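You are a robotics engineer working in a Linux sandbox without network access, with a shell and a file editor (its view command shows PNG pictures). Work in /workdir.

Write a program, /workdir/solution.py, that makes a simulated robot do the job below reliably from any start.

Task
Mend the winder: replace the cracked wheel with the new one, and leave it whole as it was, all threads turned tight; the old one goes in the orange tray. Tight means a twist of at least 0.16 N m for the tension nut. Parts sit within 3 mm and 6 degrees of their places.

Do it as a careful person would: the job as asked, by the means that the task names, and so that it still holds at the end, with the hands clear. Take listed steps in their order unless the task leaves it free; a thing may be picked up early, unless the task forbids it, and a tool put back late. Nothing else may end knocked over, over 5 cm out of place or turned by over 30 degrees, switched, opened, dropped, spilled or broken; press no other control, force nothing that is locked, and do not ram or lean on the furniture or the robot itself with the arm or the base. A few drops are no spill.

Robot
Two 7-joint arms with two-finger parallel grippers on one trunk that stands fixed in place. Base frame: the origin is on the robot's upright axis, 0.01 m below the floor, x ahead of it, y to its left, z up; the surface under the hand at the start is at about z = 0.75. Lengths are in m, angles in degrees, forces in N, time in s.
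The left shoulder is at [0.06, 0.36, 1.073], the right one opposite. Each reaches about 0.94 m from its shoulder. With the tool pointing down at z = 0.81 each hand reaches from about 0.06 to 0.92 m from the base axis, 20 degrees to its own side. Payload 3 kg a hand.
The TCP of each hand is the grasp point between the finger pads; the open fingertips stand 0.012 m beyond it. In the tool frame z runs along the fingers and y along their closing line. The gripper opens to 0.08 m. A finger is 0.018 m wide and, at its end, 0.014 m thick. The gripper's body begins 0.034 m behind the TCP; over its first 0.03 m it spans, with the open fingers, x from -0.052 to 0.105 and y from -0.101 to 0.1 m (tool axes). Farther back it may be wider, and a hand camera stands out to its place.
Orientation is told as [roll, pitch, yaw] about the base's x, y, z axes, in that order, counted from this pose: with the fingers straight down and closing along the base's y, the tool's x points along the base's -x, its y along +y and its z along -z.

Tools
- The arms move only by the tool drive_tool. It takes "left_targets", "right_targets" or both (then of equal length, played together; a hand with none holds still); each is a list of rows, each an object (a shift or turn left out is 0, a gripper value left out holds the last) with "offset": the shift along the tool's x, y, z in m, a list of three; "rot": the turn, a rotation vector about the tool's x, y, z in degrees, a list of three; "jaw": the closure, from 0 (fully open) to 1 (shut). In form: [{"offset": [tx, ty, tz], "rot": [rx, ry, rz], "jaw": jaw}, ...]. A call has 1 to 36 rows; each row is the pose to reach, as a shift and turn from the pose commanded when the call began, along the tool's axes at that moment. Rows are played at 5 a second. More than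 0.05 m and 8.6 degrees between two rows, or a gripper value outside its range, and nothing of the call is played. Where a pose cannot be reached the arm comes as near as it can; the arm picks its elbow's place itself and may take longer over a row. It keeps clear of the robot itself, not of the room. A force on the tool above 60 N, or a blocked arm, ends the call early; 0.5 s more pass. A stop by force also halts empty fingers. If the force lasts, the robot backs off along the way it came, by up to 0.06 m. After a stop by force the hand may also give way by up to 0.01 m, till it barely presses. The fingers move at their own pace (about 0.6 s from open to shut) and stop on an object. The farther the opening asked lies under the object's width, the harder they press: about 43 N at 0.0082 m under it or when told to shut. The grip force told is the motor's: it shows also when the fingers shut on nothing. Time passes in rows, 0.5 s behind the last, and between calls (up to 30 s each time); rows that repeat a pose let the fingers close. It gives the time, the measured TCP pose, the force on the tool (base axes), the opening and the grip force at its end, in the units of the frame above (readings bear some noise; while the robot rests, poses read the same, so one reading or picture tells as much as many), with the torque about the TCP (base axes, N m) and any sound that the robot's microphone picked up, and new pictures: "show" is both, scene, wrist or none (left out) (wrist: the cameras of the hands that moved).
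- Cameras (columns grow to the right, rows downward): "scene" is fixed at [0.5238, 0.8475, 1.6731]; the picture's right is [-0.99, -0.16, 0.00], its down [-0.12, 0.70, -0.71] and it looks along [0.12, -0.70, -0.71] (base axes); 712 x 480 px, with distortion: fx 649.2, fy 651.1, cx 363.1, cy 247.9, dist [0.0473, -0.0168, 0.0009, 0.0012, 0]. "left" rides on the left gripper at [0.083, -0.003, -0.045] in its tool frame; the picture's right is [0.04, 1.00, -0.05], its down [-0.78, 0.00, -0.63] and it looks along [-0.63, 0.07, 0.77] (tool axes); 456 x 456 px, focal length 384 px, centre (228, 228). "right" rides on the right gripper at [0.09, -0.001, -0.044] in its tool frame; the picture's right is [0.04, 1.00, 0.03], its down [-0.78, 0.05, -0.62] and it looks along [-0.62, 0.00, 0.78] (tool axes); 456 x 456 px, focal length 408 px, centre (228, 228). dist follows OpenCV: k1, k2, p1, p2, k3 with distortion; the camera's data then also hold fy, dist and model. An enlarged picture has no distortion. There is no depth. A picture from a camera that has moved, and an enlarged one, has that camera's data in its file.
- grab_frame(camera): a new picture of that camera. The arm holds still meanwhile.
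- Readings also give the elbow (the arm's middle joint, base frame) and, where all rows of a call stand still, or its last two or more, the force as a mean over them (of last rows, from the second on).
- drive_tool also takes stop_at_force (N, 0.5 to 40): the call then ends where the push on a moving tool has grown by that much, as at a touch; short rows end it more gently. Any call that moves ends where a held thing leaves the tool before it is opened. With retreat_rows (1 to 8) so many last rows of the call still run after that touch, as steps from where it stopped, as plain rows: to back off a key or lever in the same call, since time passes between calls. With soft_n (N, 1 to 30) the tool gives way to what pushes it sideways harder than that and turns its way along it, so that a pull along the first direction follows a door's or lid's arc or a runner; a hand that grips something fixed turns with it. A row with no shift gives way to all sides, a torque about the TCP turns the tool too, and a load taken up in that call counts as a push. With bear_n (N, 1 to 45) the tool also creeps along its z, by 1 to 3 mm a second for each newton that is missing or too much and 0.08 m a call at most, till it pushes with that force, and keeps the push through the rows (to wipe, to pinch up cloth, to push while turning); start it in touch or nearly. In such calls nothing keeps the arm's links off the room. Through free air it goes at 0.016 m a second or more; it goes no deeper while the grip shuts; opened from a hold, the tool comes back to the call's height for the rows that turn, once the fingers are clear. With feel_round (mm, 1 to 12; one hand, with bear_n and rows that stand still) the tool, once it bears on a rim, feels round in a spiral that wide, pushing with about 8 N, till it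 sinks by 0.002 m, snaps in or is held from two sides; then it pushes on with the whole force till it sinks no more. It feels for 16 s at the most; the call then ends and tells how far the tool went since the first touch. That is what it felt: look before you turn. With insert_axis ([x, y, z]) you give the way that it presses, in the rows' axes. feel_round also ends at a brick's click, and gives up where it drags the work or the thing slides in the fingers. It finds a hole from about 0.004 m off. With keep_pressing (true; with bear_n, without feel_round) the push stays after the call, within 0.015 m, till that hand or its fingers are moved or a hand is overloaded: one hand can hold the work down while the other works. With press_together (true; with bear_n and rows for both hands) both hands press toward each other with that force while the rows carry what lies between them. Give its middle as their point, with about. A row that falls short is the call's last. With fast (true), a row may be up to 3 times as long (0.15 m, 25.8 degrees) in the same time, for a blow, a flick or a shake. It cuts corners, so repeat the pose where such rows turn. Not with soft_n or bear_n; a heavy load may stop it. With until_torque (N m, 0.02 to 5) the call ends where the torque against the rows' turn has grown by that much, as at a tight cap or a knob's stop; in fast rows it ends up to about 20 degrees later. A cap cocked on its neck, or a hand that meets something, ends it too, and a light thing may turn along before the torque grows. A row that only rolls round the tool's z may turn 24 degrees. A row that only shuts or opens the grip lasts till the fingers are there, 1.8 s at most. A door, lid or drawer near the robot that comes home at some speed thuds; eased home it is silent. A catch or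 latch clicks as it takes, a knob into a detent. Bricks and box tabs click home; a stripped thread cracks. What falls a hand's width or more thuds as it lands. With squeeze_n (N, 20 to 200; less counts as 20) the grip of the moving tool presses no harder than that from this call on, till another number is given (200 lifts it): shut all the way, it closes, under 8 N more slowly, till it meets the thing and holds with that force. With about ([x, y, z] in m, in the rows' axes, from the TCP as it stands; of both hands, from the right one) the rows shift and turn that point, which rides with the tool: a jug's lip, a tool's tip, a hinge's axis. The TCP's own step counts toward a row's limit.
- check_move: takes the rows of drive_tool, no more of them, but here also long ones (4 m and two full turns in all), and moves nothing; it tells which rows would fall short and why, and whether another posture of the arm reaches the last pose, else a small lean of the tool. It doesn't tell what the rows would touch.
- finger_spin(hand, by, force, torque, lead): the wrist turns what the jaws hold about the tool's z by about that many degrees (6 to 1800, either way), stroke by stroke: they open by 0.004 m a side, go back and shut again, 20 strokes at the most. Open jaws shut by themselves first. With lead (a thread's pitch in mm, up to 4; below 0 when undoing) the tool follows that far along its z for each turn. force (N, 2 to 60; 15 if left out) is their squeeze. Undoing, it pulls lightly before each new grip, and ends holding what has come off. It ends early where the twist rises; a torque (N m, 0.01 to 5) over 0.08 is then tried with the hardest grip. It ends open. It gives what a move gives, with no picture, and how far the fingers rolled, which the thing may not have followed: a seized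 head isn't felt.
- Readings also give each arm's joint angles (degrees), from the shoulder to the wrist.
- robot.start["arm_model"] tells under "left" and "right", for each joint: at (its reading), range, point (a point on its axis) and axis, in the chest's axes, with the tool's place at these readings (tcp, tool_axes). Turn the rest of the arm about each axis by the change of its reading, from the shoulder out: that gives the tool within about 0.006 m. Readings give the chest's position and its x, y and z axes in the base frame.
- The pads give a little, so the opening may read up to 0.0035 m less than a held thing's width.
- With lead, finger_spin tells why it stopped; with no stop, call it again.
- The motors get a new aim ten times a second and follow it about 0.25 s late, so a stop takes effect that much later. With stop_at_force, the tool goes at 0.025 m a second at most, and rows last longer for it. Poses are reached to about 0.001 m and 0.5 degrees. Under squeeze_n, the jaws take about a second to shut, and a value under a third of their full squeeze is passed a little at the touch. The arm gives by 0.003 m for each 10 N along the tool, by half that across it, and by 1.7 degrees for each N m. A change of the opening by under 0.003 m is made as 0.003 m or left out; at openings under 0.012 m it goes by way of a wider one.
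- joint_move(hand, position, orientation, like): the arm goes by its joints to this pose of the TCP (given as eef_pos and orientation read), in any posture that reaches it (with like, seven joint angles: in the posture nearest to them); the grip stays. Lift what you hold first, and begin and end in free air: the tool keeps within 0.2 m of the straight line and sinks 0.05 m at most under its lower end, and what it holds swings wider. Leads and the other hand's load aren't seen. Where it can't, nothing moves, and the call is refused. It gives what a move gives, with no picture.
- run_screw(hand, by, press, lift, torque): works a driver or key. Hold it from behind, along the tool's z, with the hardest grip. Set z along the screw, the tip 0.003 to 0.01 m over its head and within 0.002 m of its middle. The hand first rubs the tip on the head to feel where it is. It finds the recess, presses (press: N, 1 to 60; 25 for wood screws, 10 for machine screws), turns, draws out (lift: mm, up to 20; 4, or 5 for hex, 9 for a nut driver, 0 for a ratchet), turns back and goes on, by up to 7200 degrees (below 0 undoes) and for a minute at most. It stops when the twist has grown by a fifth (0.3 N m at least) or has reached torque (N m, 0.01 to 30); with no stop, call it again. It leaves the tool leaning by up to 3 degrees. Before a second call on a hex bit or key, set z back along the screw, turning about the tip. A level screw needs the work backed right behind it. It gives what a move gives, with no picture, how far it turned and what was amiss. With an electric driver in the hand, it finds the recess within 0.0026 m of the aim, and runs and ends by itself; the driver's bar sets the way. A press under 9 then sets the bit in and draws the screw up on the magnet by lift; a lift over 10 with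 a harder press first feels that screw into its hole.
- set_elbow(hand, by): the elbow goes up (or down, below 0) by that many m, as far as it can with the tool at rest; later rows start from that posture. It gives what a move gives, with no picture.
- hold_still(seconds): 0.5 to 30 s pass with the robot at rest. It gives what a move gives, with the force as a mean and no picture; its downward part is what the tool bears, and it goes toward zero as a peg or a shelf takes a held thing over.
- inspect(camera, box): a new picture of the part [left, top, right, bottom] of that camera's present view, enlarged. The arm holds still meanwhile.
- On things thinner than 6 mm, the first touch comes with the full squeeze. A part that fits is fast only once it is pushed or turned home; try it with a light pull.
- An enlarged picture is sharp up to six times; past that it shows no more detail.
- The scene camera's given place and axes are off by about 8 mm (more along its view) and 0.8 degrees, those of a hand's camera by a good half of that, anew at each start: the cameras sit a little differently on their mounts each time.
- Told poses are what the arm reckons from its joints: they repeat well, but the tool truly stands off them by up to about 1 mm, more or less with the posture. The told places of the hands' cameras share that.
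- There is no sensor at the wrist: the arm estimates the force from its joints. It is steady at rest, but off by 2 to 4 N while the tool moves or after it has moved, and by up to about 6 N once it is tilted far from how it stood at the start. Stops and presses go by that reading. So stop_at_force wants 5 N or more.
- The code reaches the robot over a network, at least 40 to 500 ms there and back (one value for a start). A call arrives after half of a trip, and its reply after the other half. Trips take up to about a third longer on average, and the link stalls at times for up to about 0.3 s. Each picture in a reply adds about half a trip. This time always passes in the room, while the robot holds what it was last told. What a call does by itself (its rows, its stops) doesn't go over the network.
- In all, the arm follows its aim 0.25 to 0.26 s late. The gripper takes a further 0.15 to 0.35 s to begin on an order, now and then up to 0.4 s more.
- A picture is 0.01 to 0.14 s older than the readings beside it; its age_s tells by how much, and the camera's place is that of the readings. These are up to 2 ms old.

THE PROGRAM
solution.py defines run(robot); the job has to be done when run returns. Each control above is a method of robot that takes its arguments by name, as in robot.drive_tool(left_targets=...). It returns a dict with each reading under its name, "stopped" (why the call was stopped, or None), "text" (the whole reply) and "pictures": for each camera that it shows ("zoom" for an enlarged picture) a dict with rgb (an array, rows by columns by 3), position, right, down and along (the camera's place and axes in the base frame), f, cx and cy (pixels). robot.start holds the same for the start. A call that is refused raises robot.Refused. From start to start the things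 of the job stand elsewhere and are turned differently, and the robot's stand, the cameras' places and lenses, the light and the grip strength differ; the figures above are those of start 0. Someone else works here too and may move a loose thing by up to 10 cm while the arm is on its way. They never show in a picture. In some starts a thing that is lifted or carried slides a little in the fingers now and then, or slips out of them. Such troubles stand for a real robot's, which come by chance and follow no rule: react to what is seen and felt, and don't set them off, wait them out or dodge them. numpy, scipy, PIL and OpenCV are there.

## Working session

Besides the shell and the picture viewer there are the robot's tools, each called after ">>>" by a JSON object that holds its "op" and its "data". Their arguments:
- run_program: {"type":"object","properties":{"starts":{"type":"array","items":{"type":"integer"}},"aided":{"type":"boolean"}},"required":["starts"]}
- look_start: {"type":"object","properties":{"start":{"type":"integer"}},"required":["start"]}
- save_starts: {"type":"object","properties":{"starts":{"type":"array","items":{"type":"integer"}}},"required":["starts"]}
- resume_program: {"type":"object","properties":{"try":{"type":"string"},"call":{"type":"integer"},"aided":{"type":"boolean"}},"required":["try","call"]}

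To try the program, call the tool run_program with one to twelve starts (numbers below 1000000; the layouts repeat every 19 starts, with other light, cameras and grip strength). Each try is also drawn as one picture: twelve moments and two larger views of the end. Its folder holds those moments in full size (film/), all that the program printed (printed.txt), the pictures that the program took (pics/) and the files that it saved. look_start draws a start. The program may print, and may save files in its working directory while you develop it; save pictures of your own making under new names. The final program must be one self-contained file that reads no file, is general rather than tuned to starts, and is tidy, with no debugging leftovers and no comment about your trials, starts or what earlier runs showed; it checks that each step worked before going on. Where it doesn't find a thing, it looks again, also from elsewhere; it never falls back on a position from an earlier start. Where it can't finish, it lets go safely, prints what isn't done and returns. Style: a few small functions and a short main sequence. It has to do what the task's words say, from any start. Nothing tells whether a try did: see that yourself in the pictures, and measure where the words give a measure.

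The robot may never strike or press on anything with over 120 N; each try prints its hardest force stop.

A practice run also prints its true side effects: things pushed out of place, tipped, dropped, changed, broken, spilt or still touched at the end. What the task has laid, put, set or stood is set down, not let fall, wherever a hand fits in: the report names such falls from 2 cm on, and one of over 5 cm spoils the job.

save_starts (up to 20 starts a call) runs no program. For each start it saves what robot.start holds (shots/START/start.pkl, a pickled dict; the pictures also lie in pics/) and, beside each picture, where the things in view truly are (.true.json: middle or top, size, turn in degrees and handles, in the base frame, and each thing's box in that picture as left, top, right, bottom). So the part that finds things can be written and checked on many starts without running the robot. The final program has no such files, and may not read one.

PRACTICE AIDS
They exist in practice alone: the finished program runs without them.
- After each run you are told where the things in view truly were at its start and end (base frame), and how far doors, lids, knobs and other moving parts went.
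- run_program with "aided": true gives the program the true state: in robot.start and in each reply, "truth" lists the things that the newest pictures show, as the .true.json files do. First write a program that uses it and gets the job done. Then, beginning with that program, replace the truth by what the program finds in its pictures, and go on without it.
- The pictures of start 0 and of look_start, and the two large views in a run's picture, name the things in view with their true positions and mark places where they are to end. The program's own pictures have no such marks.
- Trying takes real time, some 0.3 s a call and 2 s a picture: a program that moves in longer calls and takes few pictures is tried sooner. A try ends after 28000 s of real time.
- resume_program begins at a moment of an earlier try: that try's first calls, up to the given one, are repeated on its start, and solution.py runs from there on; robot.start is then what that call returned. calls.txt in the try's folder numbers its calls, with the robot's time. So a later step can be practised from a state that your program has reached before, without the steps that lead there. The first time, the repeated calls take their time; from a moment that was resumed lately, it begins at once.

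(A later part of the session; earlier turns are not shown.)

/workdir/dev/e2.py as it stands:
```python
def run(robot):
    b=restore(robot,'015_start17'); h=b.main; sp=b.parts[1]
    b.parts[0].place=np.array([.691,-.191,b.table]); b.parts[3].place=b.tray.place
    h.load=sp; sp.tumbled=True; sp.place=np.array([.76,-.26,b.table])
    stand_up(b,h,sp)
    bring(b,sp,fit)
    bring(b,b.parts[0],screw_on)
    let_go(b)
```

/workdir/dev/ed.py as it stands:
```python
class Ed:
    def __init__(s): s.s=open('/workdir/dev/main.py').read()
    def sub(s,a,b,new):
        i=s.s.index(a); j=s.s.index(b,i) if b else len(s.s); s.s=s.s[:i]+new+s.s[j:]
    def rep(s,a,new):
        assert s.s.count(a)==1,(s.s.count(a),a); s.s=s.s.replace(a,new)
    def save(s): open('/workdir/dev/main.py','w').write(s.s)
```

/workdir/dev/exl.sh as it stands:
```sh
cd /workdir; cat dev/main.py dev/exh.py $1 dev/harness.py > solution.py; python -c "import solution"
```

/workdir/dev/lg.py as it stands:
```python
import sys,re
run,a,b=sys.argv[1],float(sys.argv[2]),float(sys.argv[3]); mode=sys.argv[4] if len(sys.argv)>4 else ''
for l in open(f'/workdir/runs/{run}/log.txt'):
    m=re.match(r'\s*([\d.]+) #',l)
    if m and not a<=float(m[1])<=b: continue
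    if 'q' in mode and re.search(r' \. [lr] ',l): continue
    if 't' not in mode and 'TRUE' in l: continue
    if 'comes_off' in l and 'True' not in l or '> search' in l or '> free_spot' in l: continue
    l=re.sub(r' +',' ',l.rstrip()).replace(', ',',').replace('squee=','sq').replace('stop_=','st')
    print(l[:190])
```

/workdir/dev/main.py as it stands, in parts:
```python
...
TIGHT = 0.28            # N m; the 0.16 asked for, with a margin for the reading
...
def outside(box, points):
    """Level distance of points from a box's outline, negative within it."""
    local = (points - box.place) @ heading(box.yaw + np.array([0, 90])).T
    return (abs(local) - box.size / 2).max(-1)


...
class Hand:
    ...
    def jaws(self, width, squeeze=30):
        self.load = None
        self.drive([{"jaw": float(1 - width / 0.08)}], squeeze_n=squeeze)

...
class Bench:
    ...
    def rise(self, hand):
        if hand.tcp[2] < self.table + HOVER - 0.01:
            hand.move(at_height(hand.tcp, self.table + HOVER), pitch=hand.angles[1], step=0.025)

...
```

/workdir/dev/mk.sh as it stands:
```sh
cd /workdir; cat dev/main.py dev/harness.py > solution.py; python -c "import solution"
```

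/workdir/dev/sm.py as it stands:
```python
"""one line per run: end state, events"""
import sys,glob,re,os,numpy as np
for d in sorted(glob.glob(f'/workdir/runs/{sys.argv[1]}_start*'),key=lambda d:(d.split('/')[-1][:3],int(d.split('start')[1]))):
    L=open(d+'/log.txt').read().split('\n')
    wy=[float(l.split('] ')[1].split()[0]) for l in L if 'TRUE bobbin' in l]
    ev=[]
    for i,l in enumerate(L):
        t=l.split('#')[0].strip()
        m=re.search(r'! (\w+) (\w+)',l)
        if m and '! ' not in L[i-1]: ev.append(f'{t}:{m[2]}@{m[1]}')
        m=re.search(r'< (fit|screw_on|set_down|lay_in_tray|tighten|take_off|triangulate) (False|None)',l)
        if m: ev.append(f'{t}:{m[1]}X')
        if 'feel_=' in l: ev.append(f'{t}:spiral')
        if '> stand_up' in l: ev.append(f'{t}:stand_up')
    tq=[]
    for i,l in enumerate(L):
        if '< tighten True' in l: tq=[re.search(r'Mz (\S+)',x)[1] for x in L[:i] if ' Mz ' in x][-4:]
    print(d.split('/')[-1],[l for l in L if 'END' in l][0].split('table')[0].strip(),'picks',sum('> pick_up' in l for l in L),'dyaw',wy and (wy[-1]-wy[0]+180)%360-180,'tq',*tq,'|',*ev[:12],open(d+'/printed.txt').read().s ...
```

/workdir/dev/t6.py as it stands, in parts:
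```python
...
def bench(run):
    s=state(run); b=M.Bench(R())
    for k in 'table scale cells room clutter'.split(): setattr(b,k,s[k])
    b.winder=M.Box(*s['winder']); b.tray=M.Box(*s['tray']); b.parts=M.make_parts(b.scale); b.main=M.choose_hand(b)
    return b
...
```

```bash
cd /workdir; python dev/sm.py 020; python dev/lg.py 020_start17 0 535 t | grep -v "TRUE [bnpocl]" | cut -c1-130
```

```text
020_start17 499.7 #8  END cpu 0 picks 0 dyaw 0.0 tq | 0.0:stand_up 499.7:Slipped@stand_up Traceback (most recent call last):
  File "<frozen runpy>", line 203, in _run_module_as_main
  File "<frozen runpy>", line 88, in _run_code
  File "/o
 0.0 #0 > choose_hand
 0.0 #0 < choose_hand right
 0.0 #0 > stand_up right spring[ 0.76 -0.26 0.7444]
 0.0 #0 < free_spot ([ 0.772 -0.27 0.7444] (0.015 112.2 0))
 0.0 #0 > set_down right spring[ 0.76 -0.26 0.7444] [ 0.772 -0.27 0.7444] (0.015 112.2 0)
485.2 #1 . r 15 0.7715 -0.2705 h0.1456 [0.2,0.2,111.9] F [1.2,1.3,-0.6] Mz 0.09 w 0.0153 27.4
485.2 #1 TRUE tension spring [0.771,-0.269,0.882] -158.0 90 [0.875,0.89]
485.2 #1 TRUE tension nut [0.691,-0.191,0.752] 66.0 0 [0.744,0.759]
487.3 #2 . r 7 0.7720 -0.2695 h0.0450 [-0.1,-0.2,112.3] F [-0.1,-0.9,0.8] Mz 0.02 w 0.0153 27.5
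487.3 #2 TRUE tension spring [0.771,-0.268,0.782] -158.0 89 [0.774,0.79]
491.9 #3 . r 22 st6 0.7727 -0.2701 h0.0151 [-0.1,-0.2,112.3] F [0.4,0.5,-0.7] Mz -0.11 w 0.0156 27.5 TOUCH
491.9 #3 TRUE tension spring [0.772,-0.269,0.752] -158.0 90 [0.744,0.76]
493.1 #4 . r 1 sq30 0.7727 -0.2700 h0.0151 [0.0,0.3,112.3] F [-0.1,0.0,0.1] Mz -0.09 w 0.0234 0.2
495.2 #5 . r 7 0.7719 -0.2702 h0.1452 [0.0,0.3,112.3] F [2.4,0.0,-1.5] Mz -0.04 w 0.0234 0.1
495.2 #5 < set_down True
496.3 #6 . r 1 sq30 0.7720 -0.2702 h0.1452 [0.0,0.3,112.3] F [2.6,0.2,-1.5] Mz -0.05 w 0.0366 0.0
497.8 #7 . r 4 0.7723 -0.2702 h0.1450 [0.4,0.0,-157.3] F [0.6,1.1,0.0] Mz 0.01 w 0.0366 0.1
499.7 #8 . r 1 sq30 0.7722 -0.2706 h0.1452 [0.3,0.0,-157.7] F [1.6,0.0,0.4] Mz 0.04 w 0.0 26.4
499.7 #8 ! stand_up Slipped()
Traceback (most recent call last):
 File "solution.py",line 987,in run
 try: _run(R())
 ~~~~^^^^^
 File "solution.py",line 935,in run
 stand_up(b,h,sp)
 ~~~~~~~~^^^^^^^^
 File "solution.py",line 960,in g
 try: r=f(*a,**k)
 ~^^^^^^^^
 File "solution.py",line 761,in stand_up
 raise Slipped
<run_path>.Slipped
499.7 #8 END cpu 0 table 0.7444 scale 0.9979 [array([-0.0034,0.0012,0.0067]),array([ 0.0028,-0.0011,-0.003 ])] ([ 0.7661 -0.0368 0
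```

```bash
cd /workdir && python - <<'E'
import sys; sys.path.insert(0,'/workdir/dev')
from ed import Ed
e=Ed()
e.rep('''    hand.jaws(2 * part.radius + 0.007)
    part.place = place
    bench.rise(hand)
''','''    hand.jaws(2 * part.radius + 0.008)
    part.place = place
''')
e.rep('''        return False
    return any(outside(bench.tray''','''        return False
    bench.rise(hand)
    return any(outside(bench.tray''')
e.save()
E
sh dev/exl.sh dev/e2.py
```

```text
(no output)
```

>>> {"op": "resume_program", "data": {"try": "015_start17", "call": 275, "aided": true}}

```text
start 17: the program ran to its end; ended at 931 s after 208 calls; force stops 0; side effects: none; picture: runs/021_start17/film.png
truly, at the start (base frame, m): bobbin winder middle [0.767, -0.038, 0.794], turned -83.0 degrees; new wheel middle [0.78, -0.175, 0.751], turned -114.0 degrees; pressure disc middle [0.767, -0.038, 0.812], turned -83.0 degrees; tension spring middle [0.767, -0.038, 0.825], turned -83.0 degrees; tension nut middle [0.767, -0.038, 0.842], turned -83.0 degrees; cracked wheel middle [0.767, -0.038, 0.801], turned -83.0 degrees; orange tray top [0.751, 0.156, 0.748], turned -84.0 degrees; orange tray middle [0.751, 0.156, 0.758], turned -84.0 degrees; binding nut middle [0.736, 0.332, 0.766], turned -83.0 degrees; cream cotton swatch middle [0.726, 0.419, 0.761], turned -83.0 degrees
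truly, at the end (base frame, m): bobbin winder middle [0.767, -0.036, 0.794], turned -83.0 degrees; new wheel middle [0.767, -0.036, 0.801], turned 168.0 degrees; pressure disc middle [0.767, -0.035, 0.812], turned -79.0 degrees; tension spring middle [0.767, -0.035, 0.825], turned -54.0 degrees; tension nut middle [0.767, -0.036, 0.842], turned -153.0 degrees; cracked wheel middle [0.756, 0.151, 0.755], turned -40.0 degrees; orange tray top [0.751, 0.156, 0.749], turned -84.0 degrees
```

```bash
cd /workdir; python dev/sm.py 021; python dev/lg.py 021_start17 493 530 t | grep -v "TRUE [bnpocl]" | cut -c1-130; python dev/lg.py 021_start17 530 1000 q | grep -v "search\|free_sp" | cut -c1-100
```

```text
021_start17 930.7 #208  END cpu 2 picks 5 dyaw 0.0 tq 0.21 0.33 0.34 0.39 | 0.0:stand_up 540.9:stand_up 621.2:Slipped@pick_up 657.5:spiral 729.4:tightenX 779.2:tightenX 
493.1 #4 . r 1 sq30 0.7723 -0.2708 h0.0153 [0.1,0.0,112.6] F [0.7,-0.4,-0.5] Mz -0.05 w 0.0243 0.0
493.1 #4 < set_down True
494.2 #5 . r 1 sq30 0.7723 -0.2708 h0.0153 [0.1,0.0,112.6] F [0.7,-0.3,-0.3] Mz -0.06 w 0.0363 0.0
495.7 #6 . r 4 0.7719 -0.2707 h0.0149 [0.4,0.1,-157.0] F [1.0,1.0,-0.4] Mz -0.03 w 0.0363 0.1
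497.4 #7 . r 1 sq30 0.7719 -0.2705 h0.0151 [0.4,0.1,-157.3] F [1.1,0.8,-0.4] Mz -0.07 w 0.0177 28.5
497.4 #7 TRUE tension spring [0.772,-0.27,0.752] -157.0 90 [0.744,0.76]
498.7 #8 . r 1 sq30 0.7719 -0.2705 h0.0151 [0.4,0.1,-157.3] F [1.1,0.7,-0.5] Mz -0.07 w 0.0366 0.0
500.0 #9 . r 3 0.7722 -0.2702 h0.0497 [-0.2,-0.3,-157.3] F [0.8,0.9,0.7] Mz 0.05 w 0.0366 0.1
503.5 #10 . r 14 0.7724 -0.2701 h0.0504 [-0.2,44.8,111.9] F [0.0,0.1,-1.3] Mz 0.12 w 0.0366 0.0
507.8 #11 . r 18 st6 0.7713 -0.2698 h0.0175 [0.0,45.2,112.1] F [1.1,-0.7,-0.4] Mz 0.16 w 0.0366 0.0
509.3 #12 . r 1 sq30 0.7715 -0.2697 h0.0177 [0.0,45.2,112.0] F [0.7,-0.7,2.2] Mz 0.16 w 0.0156 28.0
509.3 #12 > set_down right spring[ 0.772 -0.27 0.7444] [ 0.772 -0.27 0.7444] (0.015 112.2 -15)
511.4 #13 . r 7 0.7713 -0.2696 h0.1442 [0.0,45.2,112.1] F [2.5,0.8,-0.6] Mz -0.08 w 0.0156 27.7
511.4 #13 TRUE tension spring [0.771,-0.27,0.879] -158.0 90 [0.871,0.886]
513.9 #14 . r 9 0.7722 -0.2701 h0.1452 [0.2,-15.1,112.0] F [-1.9,0.6,0.4] Mz 0.01 w 0.0156 28.3
513.9 #14 TRUE tension spring [0.769,-0.262,0.884] -158.0 30 [0.873,0.896]
515.9 #15 . r 7 0.7720 -0.2703 h0.0442 [-0.1,-14.9,112.1] F [1.0,-1.4,1.4] Mz -0.04 w 0.0156 28.5
515.9 #15 TRUE tension spring [0.769,-0.262,0.783] -158.0 30 [0.772,0.795]
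520.1 #16 . r 21 st6 0.7727 -0.2698 h0.0166 [-0.1,-14.9,112.1] F [0.1,1.5,1.0] Mz -0.08 w 0.0156 27.6 TOUCH
520.1 #16 TRUE tension spring [0.769,-0.262,0.756] -158.0 30 [0.744,0.768]
521.7 #17 . r 1 sq30 0.7728 -0.2698 h0.0166 [-0.1,-14.9,112.1] F [0.1,1.4,1.3] Mz -0.09 w 0.0246 0.0
521.7 #17 TRUE tension spring [0.773,-0.271,0.753] -158.0 0 [0.744,0.762]
521.7 #17 < set_down True
521.7 #17 < stand_up None
521.7 #17 > bring spring[ 0.772 -0.27 0.7444] fit
521.7 #17 > pick_up spring[ 0.772 -0.27 0.7444] right
523.8 #18 . r 7 0.7729 -0.2702 h0.1450 [-0.1,-14.9,112.1] F [0.2,0.2,-0.2] Mz 0.02 w 0.0246 0.0
527.5 #19 . r 15 0.7717 -0.2703 h0.1449 [0.1,0.1,7.2] F [0.0,0.2,-0.7] Mz -0.07 w 0.0246 0.0
528.8 #20 . r 1 sq30 0.7717 -0.2704 h0.1449 [0.2,0.1,7.2] F [0.0,0.2,-0.5] Mz -0.07 w 0.0285 0.0
528.8 #21 < search ([ 0.7728 -0.2713 0.7624] 0.008233 1 dark 0)
540.9 #27 < pick_up right
540.9 #27 > stand_up right spring[ 0.7728 -0.2713 0.7444]
540.9 #27 > set_down right spring[ 0.7728 -0.2713 0.7444] [ 0.772 -0.27 0.7444] (0.015 112.2 0)
552.9 #31 < set_down True
558.4 #35 < stand_up None
558.4 #35 > pick_up spring[ 0.772 -0.27 0.7444] right
579.6 #45 < pick_up right
579.6 #45 > fit right spring[ 0.7714 -0.2696 0.7444]
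582.0 #47 > lower_on_spindle right spring[ 0.7714 -0.2696 0.7444] 2.469 0.07685
590.9 #49 < lower_on_spindle True
605.6 #57 < fit True
605.6 #57 < bring None
605.6 #57 > bring nut[ 0.691 -0.191 0.7444] screw_on
605.6 #57 > pick_up nut[ 0.691 -0.191 0.7444] right
621.2 #66 ! pick_up Slipped()
622.7 #67 > pick_up nut[ 0.6886 -0.1922 0.7444] right
624.7 #70 < pick_up None
624.7 #70 > pick_up nut[ 0.6837 -0.1991 0.7444] right
642.0 #81 < pick_up right
642.0 #81 > screw_on right nut[ 0.6836 -0.1992 0.7444]
643.8 #83 > lower_on_spindle right nut[ 0.6836 -0.1992 0.7444] 69.57 0.09879
660.1 #88 < lower_on_spindle True
718.2 #110 > tighten right nut 0.005
729.4 #122 < tighten False
768.1 #135 > tighten right nut 0.017
779.2 #147 < tighten False
902.4 #188 > tighten right nut 0.0004545
913.5 #200 < tighten True
921.2 #204 < screw_on True
921.2 #204 < bring None
921.2 #204 > let_go
930.7 #208 < let_go None
930.7 #208 END cpu 2 table 0.7444 scale 0.9979 [array([-0.0034,0.0012,0.0067]),array([ 0.0028,-0.001
```

```bash
cd /workdir && python - <<'E'
import sys; sys.path.insert(0,'/workdir/dev')
from ed import Ed
e=Ed()
e.rep('''    torques = [0, 0, 0]
''','''    torques = [0] * 16
''')
e.rep('''        if np.mean(torques[-4:]) > TIGHT:
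''','''        if any(np.mean(torques[-n:]) > TIGHT + TORQUE_NOISE / np.sqrt(n) for n in (4, 16)):
''')
e.rep('< TIGHT / 4:','< 0.4 * TIGHT:')
e.rep('until_torque=TIGHT)','until_torque=1.75 * TIGHT)')
e.sub('TIGHT = 0.28','\n\n# The winder at','''TIGHT = 0.16            # N m
TORQUE_NOISE = 0.24     # N m; a single reading is off by less than this''')
e.save()
E
sh dev/mk.sh; nproc
```

```text
2
```

>>> {"op": "run_program", "data": {"starts": [10,11,12,13,14,15,16,18,19,21,27,39], "aided": true}}

```text
start 10: the program ran to its end; ended at 862 s after 359 calls; force stops 0; side effects: none; picture: runs/022_start10/film.png
truly, at the start (base frame, m): bobbin winder middle [0.772, -0.077, 0.793], turned -110.0 degrees; new wheel middle [0.774, -0.247, 0.746], turned 125.0 degrees; pressure disc middle [0.772, -0.077, 0.812], turned -110.0 degrees; tension spring middle [0.772, -0.077, 0.826], turned -110.0 degrees; tension nut middle [0.772, -0.077, 0.844], turned -110.0 degrees; cracked wheel middle [0.772, -0.077, 0.801], turned -110.0 degrees; orange tray top [0.744, 0.141, 0.743], turned -71.0 degrees; binding nut middle [0.674, 0.33, 0.762], turned -120.0 degrees; orange tray middle [0.744, 0.141, 0.751], turned -71.0 degrees; binding strip middle [0.779, 0.27, 0.759], turned -120.0 degrees; card rest middle [0.753, 0.337, 0.747], turned -120.0 degrees; cream cotton swatch middle [0.719, 0.409, 0.756], turned -120.0 degrees
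truly, at the end (base frame, m): bobbin winder middle [0.772, -0.076, 0.793], turned -110.0 degrees; new wheel middle [0.772, -0.076, 0.801], turned 17.0 degrees; pressure disc middle [0.772, -0.076, 0.812], turned -104.0 degrees; tension spring middle [0.772, -0.075, 0.826], turned -115.0 degrees; tension nut middle [0.772, -0.076, 0.844], turned -161.0 degrees; cracked wheel middle [0.748, 0.14, 0.75], turned -41.0 degrees; orange tray top [0.744, 0.141, 0.743], turned -71.0 degrees

start 11: the program ran to its end; ended at 780 s after 386 calls; force stops 0; side effects: none; picture: runs/022_start11/film.png
truly, at the start (base frame, m): bobbin winder middle [0.723, -0.009, 0.781], turned -93.0 degrees; new wheel middle [0.845, 0.081, 0.737], turned 155.0 degrees; pressure disc middle [0.723, -0.009, 0.799], turned -93.0 degrees; tension spring middle [0.723, -0.009, 0.812], turned -93.0 degrees; tension nut middle [0.723, -0.009, 0.829], turned -93.0 degrees; cracked wheel middle [0.723, -0.009, 0.788], turned -93.0 degrees; orange tray top [0.766, 0.177, 0.734], turned -81.0 degrees; binding nut middle [0.718, 0.357, 0.753], turned -123.0 degrees; cream cotton swatch middle [0.769, 0.433, 0.748], turned -123.0 degrees; binding strip middle [0.815, 0.293, 0.75], turned -123.0 degrees; orange tray middle [0.766, 0.177, 0.742], turned -81.0 degrees; card rest middle [0.796, 0.36, 0.738], turned -123.0 degrees; purple lining swatch middle [0.893, 0.351, 0.748], turned -123.0 degrees
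truly, at the end (base frame, m): bobbin winder middle [0.723, -0.007, 0.781], turned -90.0 degrees; new wheel middle [0.722, -0.007, 0.788], turned 84.0 degrees; pressure disc middle [0.723, -0.007, 0.799], turned -89.0 degrees; tension spring middle [0.722, -0.004, 0.812], turned -78.0 degrees; tension nut middle [0.723, -0.007, 0.829], turned -75.0 degrees; cracked wheel middle [0.77, 0.176, 0.741], turned 140.0 degrees; orange tray top [0.767, 0.177, 0.734], turned -81.0 degrees

start 12: the program ran to its end; ended at 736 s after 333 calls; force stops 0; side effects: none; picture: runs/022_start12/film.png
truly, at the start (base frame, m): bobbin winder middle [0.677, -0.276, 0.795], turned -74.0 degrees; new wheel middle [0.621, -0.498, 0.751], turned -136.0 degrees; pressure disc middle [0.677, -0.276, 0.813], turned -74.0 degrees; tension spring middle [0.677, -0.276, 0.826], turned -74.0 degrees; tension nut middle [0.677, -0.276, 0.843], turned -74.0 degrees; cracked wheel middle [0.677, -0.276, 0.802], turned -74.0 degrees; orange tray top [0.666, -0.041, 0.748], turned -87.0 degrees; binding nut middle [0.697, 0.127, 0.767], turned -100.0 degrees; orange tray middle [0.666, -0.041, 0.756], turned -87.0 degrees; cream cotton swatch middle [0.713, 0.217, 0.762], turned -100.0 degrees; card rest middle [0.773, 0.16, 0.752], turned -100.0 degrees; binding strip middle [0.823, 0.105, 0.765], turned -100.0 degrees; purple lining swatch middle [0.876, 0.189, 0.762], turned -100.0 degrees
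truly, at the end (base frame, m): bobbin winder middle [0.677, -0.274, 0.795], turned -74.0 degrees; new wheel middle [0.677, -0.274, 0.802], turned -111.0 degrees; pressure disc middle [0.677, -0.274, 0.813], turned -70.0 degrees; tension spring middle [0.677, -0.273, 0.826], turned -74.0 degrees; tension nut middle [0.677, -0.274, 0.843], turned -103.0 degrees

start 13: the program ran to its end; ended at 494 s after 281 calls; force stops 0; side effects: none; picture: runs/022_start13/film.png
truly, at the start (base frame, m): bobbin winder middle [0.734, 0.078, 0.802], turned -122.0 degrees; new wheel middle [0.728, -0.102, 0.755], turned 180.0 degrees; pressure disc middle [0.734, 0.078, 0.821], turned -122.0 degrees; tension spring middle [0.734, 0.078, 0.835], turned -122.0 degrees; tension nut middle [0.734, 0.078, 0.854], turned -122.0 degrees; cracked wheel middle [0.734, 0.078, 0.81], turned -122.0 degrees; orange tray top [0.574, 0.15, 0.752], turned -167.0 degrees; orange tray middle [0.574, 0.15, 0.761], turned -167.0 degrees; binding nut middle [0.698, 0.471, 0.77], turned -94.0 degrees; cone holder middle [0.592, -0.351, 0.765], turned -59.0 degrees; card rest middle [0.761, 0.511, 0.756], turned -94.0 degrees; binding strip middle [0.809, 0.464, 0.768], turned -94.0 degrees
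truly, at the end (base frame, m): bobbin winder middle [0.735, 0.079, 0.802], turned -122.0 degrees; new wheel middle [0.728, -0.102, 0.755], turned 180.0 degrees; pressure disc middle [0.637, -0.078, 0.753], turned -43.0 degrees; tension spring middle [0.789, 0.249, 0.758], turned 163.0 degrees; tension nut middle [0.684, 0.226, 0.756], turned 12.0 degrees; cracked wheel middle [0.579, 0.148, 0.759], turned -12.0 degrees; orange tray top [0.575, 0.149, 0.752], turned -166.0 degrees; cone pad middle [0.525, -0.553, 0.752], turned -105.0 degrees; cone pad middle [0.548, -0.466, 0.752], turned -105.0 degrees; cone holder middle [0.592, -0.351, 0.765], turned -59.0 degrees; cone pad middle [0.635, -0.489, 0.752], turned -105.0 degrees
Stopped: the new wheel could not be brought to its place. Not done: fit the new wheel, refit the disc, refit the spring, screw the nut tight.

start 14: the program ran to its end; ended at 705 s after 384 calls; force stops 0; side effects: none; picture: runs/022_start14/film.png
truly, at the start (base frame, m): bobbin winder middle [0.703, 0.151, 0.799], turned -114.0 degrees; new wheel middle [0.597, 0.002, 0.753], turned -11.0 degrees; pressure disc middle [0.703, 0.151, 0.818], turned -114.0 degrees; tension spring middle [0.703, 0.151, 0.832], turned -114.0 degrees; tension nut middle [0.703, 0.151, 0.85], turned -114.0 degrees; cracked wheel middle [0.703, 0.151, 0.807], turned -114.0 degrees; orange tray top [0.581, 0.376, 0.75], turned -70.0 degrees; orange tray middle [0.581, 0.376, 0.759], turned -70.0 degrees; binding nut middle [0.54, 0.57, 0.769], turned -121.0 degrees; binding strip middle [0.643, 0.507, 0.766], turned -121.0 degrees; card rest middle [0.618, 0.571, 0.754], turned -121.0 degrees; cream cotton swatch middle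 [0.584, 0.641, 0.763], turned -121.0 degrees; purple lining swatch middle [0.717, 0.56, 0.763], turned -121.0 degrees
truly, at the end (base frame, m): bobbin winder middle [0.706, 0.156, 0.799], turned -115.0 degrees; new wheel middle [0.706, 0.155, 0.807], turned -83.0 degrees; pressure disc middle [0.706, 0.155, 0.818], turned -113.0 degrees; tension spring middle [0.707, 0.156, 0.832], turned -116.0 degrees; tension nut middle [0.706, 0.156, 0.85], turned 32.0 degrees; cracked wheel middle [0.584, 0.375, 0.757], turned -68.0 degrees; orange tray top [0.581, 0.376, 0.75], turned -70.0 degrees; binding nut middle [0.54, 0.57, 0.769], turned -121.0 degrees; orange tray middle [0.581, 0.376, 0.759], turned -70.0 degrees; cream cotton swatch middle [0.584, 0.641, 0.763], turned -121.0 degrees; binding strip middle [0.643, 0.507, 0.766], turned -121.0 degrees; card rest middle [0.618, 0.571, 0.754], turned -121.0 degrees

start 15: the program ran to its end; ended at 675 s after 349 calls; force stops 0; side effects: none; picture: runs/022_start15/film.png
truly, at the start (base frame, m): bobbin winder middle [0.702, 0.011, 0.801], turned -81.0 degrees; new wheel middle [0.724, -0.228, 0.755], turned 31.0 degrees; pressure disc middle [0.702, 0.011, 0.82], turned -81.0 degrees; tension spring middle [0.702, 0.011, 0.834], turned -81.0 degrees; tension nut middle [0.702, 0.011, 0.852], turned -81.0 degrees; cracked wheel middle [0.702, 0.011, 0.809], turned -81.0 degrees; orange tray top [0.692, 0.235, 0.752], turned -97.0 degrees; binding nut middle [0.646, 0.364, 0.77], turned -56.0 degrees; orange tray middle [0.692, 0.235, 0.76], turned -97.0 degrees; cream cotton swatch middle [0.593, 0.444, 0.764], turned -56.0 degrees; cone holder middle [0.796, -0.464, 0.765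], turned -95.0 degrees; card rest middle [0.671, 0.439, 0.755], turned -56.0 degrees; binding strip middle [0.742, 0.429, 0.767], turned -56.0 degrees
truly, at the end (base frame, m): bobbin winder middle [0.703, 0.013, 0.801], turned -81.0 degrees; cracked wheel middle [0.696, 0.235, 0.759], turned -105.0 degrees; orange tray top [0.692, 0.235, 0.752], turned -97.0 degrees

start 16: the program ran to its end; ended at 926 s after 459 calls; force stops 0; side effects: none; picture: runs/022_start16/film.png
truly, at the start (base frame, m): bobbin winder middle [0.555, -0.003, 0.786], turned -54.0 degrees; new wheel middle [0.73, -0.199, 0.741], turned 94.0 degrees; pressure disc middle [0.555, -0.003, 0.805], turned -54.0 degrees; tension spring middle [0.555, -0.003, 0.819], turned -54.0 degrees; tension nut middle [0.555, -0.003, 0.836], turned -54.0 degrees; cracked wheel middle [0.555, -0.003, 0.794], turned -54.0 degrees; orange tray top [0.561, 0.184, 0.738], turned -81.0 degrees; orange tray middle [0.561, 0.184, 0.746], turned -81.0 degrees; binding strip middle [0.624, 0.436, 0.754], turned -82.0 degrees; card rest middle [0.563, 0.47, 0.742], turned -82.0 degrees; cone holder middle [0.818, -0.462, 0.752], turned -71.0 degrees; cone pad middle [0.782, -0.572, 0.738], turned -80.0 degrees; leaflet middle [0.883, -0.021, 0.86], turned -92.0 degrees
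truly, at the end (base frame, m): bobbin winder middle [0.547, -0.001, 0.786], turned -56.0 degrees; new wheel middle [0.547, -0.001, 0.794], turned 108.0 degrees; pressure disc middle [0.547, -0.001, 0.805], turned -50.0 degrees; tension spring middle [0.548, -0.002, 0.819], turned -57.0 degrees; tension nut middle [0.547, -0.001, 0.836], turned -59.0 degrees; cracked wheel middle [0.563, 0.187, 0.744], turned -91.0 degrees; orange tray top [0.561, 0.184, 0.738], turned -81.0 degrees; cream cotton swatch middle [0.492, 0.502, 0.752], turned -82.0 degrees; binding nut middle [0.504, 0.418, 0.757], turned -82.0 degrees; card rest middle [0.563, 0.47, 0.742], turned -82.0 degrees; binding strip middle [0.624, 0.436, 0.754], turned -82.0 degrees

start 18: the program ran to its end; ended at 764 s after 409 calls; force stops 0; side effects: none; picture: runs/022_start18/film.png
truly, at the start (base frame, m): bobbin winder middle [0.554, -0.115, 0.8], turned -81.0 degrees; new wheel middle [0.458, -0.052, 0.755], turned 40.0 degrees; pressure disc middle [0.554, -0.115, 0.818], turned -81.0 degrees; tension spring middle [0.554, -0.115, 0.831], turned -81.0 degrees; tension nut middle [0.554, -0.115, 0.848], turned -81.0 degrees; cracked wheel middle [0.554, -0.115, 0.807], turned -81.0 degrees; orange tray top [0.586, 0.111, 0.753], turned -98.0 degrees; cone holder middle [0.564, -0.402, 0.765], turned -132.0 degrees; orange tray middle [0.586, 0.111, 0.762], turned -98.0 degrees; cone pad middle [0.567, -0.507, 0.753], turned -95.0 degrees; cone holder middle [0.735, -0.433, 0.765], turned -96.0 degrees; cone pad middle [0.657, -0.515, 0.753], turned -95.0 degrees; cone pad middle [0.559, -0.596, 0.753], turned -95.0 degrees
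truly, at the end (base frame, m): bobbin winder middle [0.553, -0.112, 0.8], turned -81.0 degrees; new wheel middle [0.553, -0.112, 0.807], turned 21.0 degrees; pressure disc middle [0.553, -0.112, 0.818], turned 16.0 degrees; tension spring middle [0.553, -0.111, 0.831], turned -87.0 degrees; tension nut middle [0.553, -0.112, 0.848], turned -52.0 degrees; binding nut middle [0.593, 0.492, 0.773], turned -103.0 degrees; cone holder middle [0.564, -0.402, 0.765], turned -132.0 degrees; cone pad middle [0.567, -0.507, 0.753], turned -95.0 degrees; cone pad middle [0.559, -0.596, 0.753], turned -95.0 degrees; cream cotton swatch middle [0.613, 0.574, 0.768], turned -103.0 degrees

start 19: the program ran to its end; ended at 795 s after 507 calls; force stops 0; side effects: none; picture: runs/022_start19/film.png
truly, at the start (base frame, m): bobbin winder middle [0.659, -0.044, 0.796], turned -59.0 degrees; new wheel middle [0.712, -0.176, 0.756], turned -62.0 degrees; pressure disc middle [0.659, -0.044, 0.813], turned -59.0 degrees; tension spring middle [0.659, -0.044, 0.825], turned -59.0 degrees; tension nut middle [0.659, -0.044, 0.841], turned -59.0 degrees; cracked wheel middle [0.659, -0.044, 0.803], turned -59.0 degrees; orange tray top [0.67, 0.192, 0.754], turned -114.0 degrees; orange tray middle [0.67, 0.192, 0.762], turned -114.0 degrees; cone holder middle [0.64, -0.536, 0.766], turned -71.0 degrees; cone holder middle [0.753, -0.513, 0.766], turned -81.0 degrees; binding strip middle [0.81, 0.369, 0.771], turned -104.0 degrees; cone pad middle [0.634, -0.609, 0.754], turned -98.0 degrees; card rest middle [0.77, 0.428, 0.758], turned -104.0 degrees
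truly, at the end (base frame, m): bobbin winder middle [0.659, -0.045, 0.796], turned -61.0 degrees; new wheel middle [0.659, -0.045, 0.803], turned 26.0 degrees; pressure disc middle [0.658, -0.044, 0.813], turned 5.0 degrees; tension spring middle [0.652, 0.0, 0.797], turned -50.0 degrees; tension nut middle [0.549, -0.125, 0.757], turned 160.0 degrees; cracked wheel middle [0.674, 0.19, 0.76], turned -120.0 degrees; orange tray top [0.67, 0.192, 0.754], turned -114.0 degrees; cone holder middle [0.64, -0.536, 0.766], turned -71.0 degrees
Stopped: the tension spring could not be brought to its place. Not done: refit the spring, screw the nut tight.

start 21: the program ran to its end; ended at 745 s after 315 calls; force stops 0; side effects: none; picture: runs/022_start21/film.png
truly, at the start (base frame, m): bobbin winder middle [0.763, 0.165, 0.801], turned -86.0 degrees; new wheel middle [0.812, -0.033, 0.754], turned -18.0 degrees; pressure disc middle [0.763, 0.165, 0.819], turned -86.0 degrees; tension spring middle [0.763, 0.165, 0.833], turned -86.0 degrees; tension nut middle [0.763, 0.165, 0.851], turned -86.0 degrees; cracked wheel middle [0.763, 0.165, 0.808], turned -86.0 degrees; orange tray top [0.687, 0.377, 0.751], turned -96.0 degrees; cone holder middle [0.868, -0.266, 0.764], turned -39.0 degrees; orange tray middle [0.687, 0.377, 0.76], turned -96.0 degrees; cone pad middle [0.862, -0.396, 0.751], turned -82.0 degrees
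truly, at the end (base frame, m): bobbin winder middle [0.763, 0.165, 0.801], turned -86.0 degrees; new wheel middle [0.763, 0.165, 0.808], turned 78.0 degrees; pressure disc middle [0.763, 0.165, 0.819], turned -86.0 degrees; tension spring middle [0.763, 0.166, 0.833], turned -91.0 degrees; tension nut middle [0.763, 0.165, 0.851], turned 79.0 degrees; cracked wheel middle [0.69, 0.378, 0.758], turned -84.0 degrees; orange tray top [0.687, 0.377, 0.751], turned -96.0 degrees

start 27: the program ran to its end; ended at 651 s after 315 calls; force stops 0; side effects: none; picture: runs/022_start27/film.png
truly, at the start (base frame, m): bobbin winder middle [0.658, -0.181, 0.791], turned -79.0 degrees; new wheel middle [0.829, -0.186, 0.745], turned -161.0 degrees; pressure disc middle [0.658, -0.181, 0.81], turned -79.0 degrees; tension spring middle [0.658, -0.181, 0.823], turned -79.0 degrees; tension nut middle [0.658, -0.181, 0.841], turned -79.0 degrees; cracked wheel middle [0.658, -0.181, 0.799], turned -79.0 degrees; orange tray top [0.682, 0.057, 0.742], turned -100.0 degrees; orange tray middle [0.682, 0.057, 0.75], turned -100.0 degrees; binding nut middle [0.71, 0.235, 0.763], turned -124.0 degrees; binding strip middle [0.808, 0.167, 0.76], turned -124.0 degrees
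truly, at the end (base frame, m): bobbin winder middle [0.66, -0.178, 0.791], turned -86.0 degrees; new wheel middle [0.66, -0.178, 0.799], turned -145.0 degrees; pressure disc middle [0.66, -0.178, 0.81], turned -32.0 degrees; tension spring middle [0.662, -0.178, 0.823], turned -32.0 degrees; tension nut middle [0.66, -0.178, 0.841], turned -123.0 degrees; cracked wheel middle [0.685, 0.059, 0.749], turned -82.0 degrees; orange tray top [0.682, 0.057, 0.742], turned -100.0 degrees

start 39: the program ran to its end; ended at 919 s after 443 calls; force stops 0; side effects: none; picture: runs/022_start39/film.png
truly, at the start (base frame, m): bobbin winder middle [0.738, -0.065, 0.792], turned -111.0 degrees; new wheel middle [0.505, 0.0, 0.75], turned -137.0 degrees; pressure disc middle [0.738, -0.065, 0.809], turned -111.0 degrees; tension spring middle [0.738, -0.065, 0.822], turned -111.0 degrees; tension nut middle [0.738, -0.065, 0.838], turned -111.0 degrees; cracked wheel middle [0.738, -0.065, 0.799], turned -111.0 degrees; orange tray top [0.59, 0.22, 0.748], turned -87.0 degrees; orange tray middle [0.59, 0.22, 0.757], turned -87.0 degrees; binding strip middle [0.613, 0.384, 0.765], turned -122.0 degrees; cone holder middle [0.744, -0.432, 0.76], turned -113.0 degrees; card rest middle [0.589, 0.452, 0.752], turned -122.0 degrees; purple lining swatch middle [0.693, 0.439, 0.763], turned -122.0 degrees
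truly, at the end (base frame, m): bobbin winder middle [0.738, -0.065, 0.792], turned -111.0 degrees; new wheel middle [0.739, -0.065, 0.799], turned 159.0 degrees; pressure disc middle [0.739, -0.065, 0.809], turned -111.0 degrees; tension spring middle [0.739, -0.064, 0.822], turned -110.0 degrees; tension nut middle [0.738, -0.065, 0.838], turned -55.0 degrees; cracked wheel middle [0.594, 0.218, 0.754], turned -96.0 degrees; orange tray top [0.59, 0.22, 0.748], turned -87.0 degrees; card rest middle [0.589, 0.452, 0.752], turned -122.0 degrees; binding strip middle [0.613, 0.384, 0.765], turned -122.0 degrees
```

```bash
cd /workdir; python dev/sm.py 022
```

```text
022_start10 861.8 #359  END cpu 10 picks 9 dyaw 0.0 tq -0.08 0.0 0.61 0.67 | 475.5:spiral 515.6:spiral 
022_start11 779.8 #386  END cpu 10 picks 10 dyaw 3.0 tq -0.02 -0.01 0.75 1.48 | 537.8:spiral 
022_start12 735.4 #333  END cpu 9 picks 5 dyaw 0.0 tq 0.04 0.14 0.47 0.4 | 364.2:spiral 569.0:tightenX 
022_start13 493.9 #281  END cpu 12 picks 26 dyaw 0.0 tq | 244.9:Slipped@set_down 261.6:stand_up 487.3:Failed@bring Stopped: the new wheel could not be brought to its place. Not done: fit the new wheel, refit the disc, refit the spring, screw the nut tight.
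022_start14 705.4 #384  END cpu 9 picks 5 dyaw -1.0 tq 0.09 0.1 0.49 0.88 | 557.9:tightenX 590.2:tightenX 658.1:tightenX 
022_start15 674.9 #349  END cpu 10 picks 9 dyaw 0.0 tq 0.3 0.26 0.31 0.49 | 366.4:spiral 403.9:spiral 483.6:spiral 
022_start16 926.0 #459  END cpu 10 picks 7 dyaw -2.0 tq 0.07 0.15 0.45 0.49 | 471.2:spiral 478.7:spiral 483.3:screw_onX 530.6:spiral 548.2:spiral 554.3:screw_onX 654.2:tightenX 687.7:tightenX 724.9:tightenX 754.5:tightenX 
022_start18 763.5 #409  END cpu 9 picks 7 dyaw 0.0 tq -0.05 0.19 0.58 0.83 | 329.0:spiral 347.8:Slipped@pick_up 382.6:spiral 463.6:spiral 577.3:tightenX 668.3:tightenX 688.6:tightenX 730.1:tightenX 
022_start19 794.8 #507  END cpu 15 picks 31 dyaw -2.0 tq | 397.1:spiral 468.7:stand_up 501.0:Slipped@fit 523.2:stand_up 550.5:Slipped@stand_up 569.8:stand_up 623.7:spiral 633.1:fitX 648.2:take_offX 787.4:Failed@bring Stopped: the tension spring could not be brought to its place. Not done: refit the spring, screw the nut tight.
022_start21 745.0 #315  END cpu 9 picks 6 dyaw 0.0 tq -0.01 0.15 0.24 0.39 | 407.1:spiral 
022_start27 651.3 #315  END cpu 9 picks 7 dyaw -7.0 tq 0.0 0.44 0.6 0.7 | 339.7:spiral 374.3:spiral 458.0:spiral 
022_start39 918.5 #443  END cpu 10 picks 7 dyaw 0.0 tq 0.27 0.78 0.84 1.1 | 441.6:spiral 477.6:spiral 561.9:spiral 581.9:spiral 610.4:tightenX 633.4:tightenX 761.4:tightenX 826.7:tightenX 877.2:tightenX 
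```

```bash
cd /workdir && grep -ho "heard: [a-z, ]*" runs/022*/log.txt | sort | uniq -c; python dev/lg.py 022_start13 355 385 | cut -c1-140 | tail -22; echo; python dev/lg.py 022_start19 440 700 qt | grep -v "TRUE [bnpocl]\|free_sp\|set_down" | cut -c1-100 | awk '/TRUE/{last=$0;next}{if(last)print last; last="";print}' | head -60
```

```text
      1 heard: thud stopped in row 
358.2 #200 . l 13 0.5789 0.1472 h0.1453 [-0.3,-0.2,67.7] F [-0.4,0.9,0.6] Mz 0.2 w 0.0391 25.7
360.0 #201 . l 6 0.5778 0.1469 h0.0539 [0.0,0.3,67.7] F [-0.7,0.6,1.3] Mz 0.19 w 0.0391 25.3
364.2 #202 . l 21 st6 0.5787 0.1471 h0.0255 [0.1,-0.2,67.7] F [-0.5,-0.6,0.4] Mz 0.24 w 0.0391 25.2 TOUCH
365.4 #203 . l 1 sq30 0.5777 0.1475 h0.0255 [0.1,-0.2,67.7] F [-1.0,0.4,1.1] Mz 0.22 w 0.0492 0.0
365.4 #203 < set_down True
367.2 #204 . l 6 0.5782 0.1475 h0.1453 [0.1,-0.2,67.7] F [0.1,0.2,0.1] Mz 0.14 w 0.0492 0.0
367.2 #205 < lay_in_tray True
367.2 #205 < bring None
367.2 #205 > bring wheel[ 0.7302 -0.1065 0.7481] fit
367.2 #205 > pick_up wheel[ 0.7302 -0.1065 0.7481] left
370.7 #206 . l 13 0.3841 0.4796 h0.3708 [-0.3,0.1,0.1] F [-0.4,-0.8,-0.2] Mz -0.12 w 0.0492 0.1
374.6 #207 . r 15 0.7298 -0.1064 h0.1445 [0.2,0.2,65.8] F [0.8,1.2,1.0] Mz -0.05 w 0.08 0.0
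376.3 #208 . r 1 sq30 0.7297 -0.1066 h0.1445 [0.2,0.2,65.8] F [0.8,1.2,1.1] Mz -0.04 w 0.056 0.1
376.3 #209 < search ([ 0.7304 -0.1018 0.7623] 0.02108 0.979 light 1)
376.3 #209 < pick_up None
376.3 #209 > pick_up wheel[ 0.7304 -0.1018 0.7481] left
380.4 #210 . r 15 0.7306 -0.1021 h0.1450 [0.3,-0.1,-39.2] F [0.1,0.5,1.1] Mz -0.03 w 0.053 0.0
381.2 #211 . r 1 sq30 0.7306 -0.1020 h0.1451 [0.3,-0.1,-39.2] F [0.0,0.4,0.9] Mz -0.04 w 0.053 0.0
381.2 #212 < search ([ 0.7281 -0.1053 0.7623] 0.02116 0.9812 light 1)
381.2 #212 < pick_up None
381.2 #212 > pick_up wheel[ 0.7281 -0.1053 0.7481] left

441.3 #252 TRUE tension spring [0.512,-0.165,0.758] -53.0 0 [0.75,0.766]
444.1 #254 < pick_up None
444.1 #254 > pick_up spring[ 0.6036 -0.1897 0.7493] right
453.1 #262 < search ([ 0.5109 -0.1659 0.7661] 0.007715 1 dark 0)
453.1 #262 < pick_up None
453.1 #262 > pick_up spring[ 0.5109 -0.1659 0.7493] right
457.4 #265 < search ([ 0.5113 -0.1658 0.7661] 0.007715 1 dark 0)
468.7 #271 TRUE tension spring [0.513,-0.166,0.889] -52.0 0 [0.88,0.897]
468.7 #271 < pick_up right
468.7 #271 > stand_up right spring[ 0.5113 -0.1658 0.7493]
482.1 #278 TRUE tension spring [0.541,-0.214,0.758] -103.0 0 [0.75,0.766]
483.2 #279 < stand_up None
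483.2 #279 > pick_up spring[ 0.54 -0.214 0.7493] right
488.2 #283 < search ([ 0.5398 -0.2137 0.7661] 0.007715 1 dark 0)
499.8 #289 TRUE tension spring [0.54,-0.213,0.889] -103.0 1 [0.881,0.898]
499.8 #289 < pick_up right
499.8 #289 > fit right spring[ 0.5398 -0.2137 0.7493]
501.0 #290 TRUE tension spring [0.558,-0.173,0.761] 94.0 73 [0.75,0.773]
501.0 #290 ! fit Slipped()
502.1 #291 TRUE tension spring [0.557,-0.174,0.757] 56.0 90 [0.747,0.767]
502.1 #291 > pick_up spring[ 0.6051 -0.0988 0.7493] right
509.1 #298 < search ([ 0.5562 -0.1741 0.7661] 0.007715 1 dark 0)
509.1 #298 < pick_up None
509.1 #298 > pick_up spring[ 0.5562 -0.1741 0.7493] right
512.3 #301 < search ([ 0.5554 -0.1751 0.7661] 0.007715 1 dark 0)
523.2 #307 TRUE tension spring [0.556,-0.173,0.887] 60.0 90 [0.878,0.897]
523.2 #307 < pick_up right
523.2 #307 > stand_up right spring[ 0.5554 -0.1751 0.7493]
545.1 #318 TRUE tension spring [0.56,-0.236,0.757] 74.0 90 [0.747,0.767]
550.5 #320 ! stand_up Slipped()
551.6 #321 > pick_up spring[ 0.5406 -0.2137 0.7493] right
556.8 #325 < search ([ 0.5583 -0.2366 0.7661] 0.007715 1 dark 0)
556.8 #325 < pick_up None
556.8 #325 > pick_up spring[ 0.5583 -0.2366 0.7493] right
558.8 #328 < search ([ 0.5579 -0.2373 0.7661] 0.007715 1 dark 0)
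569.8 #334 TRUE tension spring [0.559,-0.237,0.888] 76.0 90 [0.879,0.898]
569.8 #334 < pick_up right
569.8 #334 > stand_up right spring[ 0.5579 -0.2373 0.7493]
584.6 #342 TRUE tension spring [0.54,-0.214,0.757] 32.0 90 [0.747,0.767]
584.6 #342 < stand_up None
584.6 #342 > pick_up spring[ 0.54 -0.214 0.7493] right
589.7 #346 < search ([ 0.5381 -0.2145 0.7661] 0.007715 1 dark 0)
600.8 #352 TRUE tension spring [0.54,-0.214,0.888] 32.0 90 [0.879,0.898]
600.8 #352 < pick_up right
600.8 #352 > fit right spring[ 0.5381 -0.2145 0.7493]
602.5 #353 TRUE tension spring [0.631,-0.054,0.95] 42.0 90 [0.94,0.959]
602.5 #354 < search ([ 0.6563 -0.0408 0.7914] 25.92 [0.0842 0.1778])
602.5 #354 > lower_on_spindle right spring[ 0.5381 -0.2145 0.7493] 25.92 0.07233
625.9 #359 TRUE tension spring [0.658,-0.036,0.824] 41.0 90 [0.814,0.833]
625.9 #359 < lower_on_spindle True
633.1 #363 TRUE tension spring [0.656,-0.034,0.824] 107.0 90 [0.814,0.833]
633.1 #363 < fit False
633.1 #363 > take_off spring
637.7 #366 < search ([ 0.657 -0.0454 0.7914] 24.65 [0.0842 0.1778])
639.0 #368 < search ([ 0.6572 -0.0453 0.7914] 24.72 [0.0844 0.1781])
648.2 #373 TRUE tension spring [0.651,0.0,0.797] -50.0 90 [0.786,0.807]
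648.2 #373 < take_off None
648.2 #373 > pick_up spring[ 0.6572 -0.0453 0.7493] right
654.8 #379 < search ([0.6486 0.0012 0.8082] 0.007715 1 dark 0)
654.8 #379 < pick_up None
```

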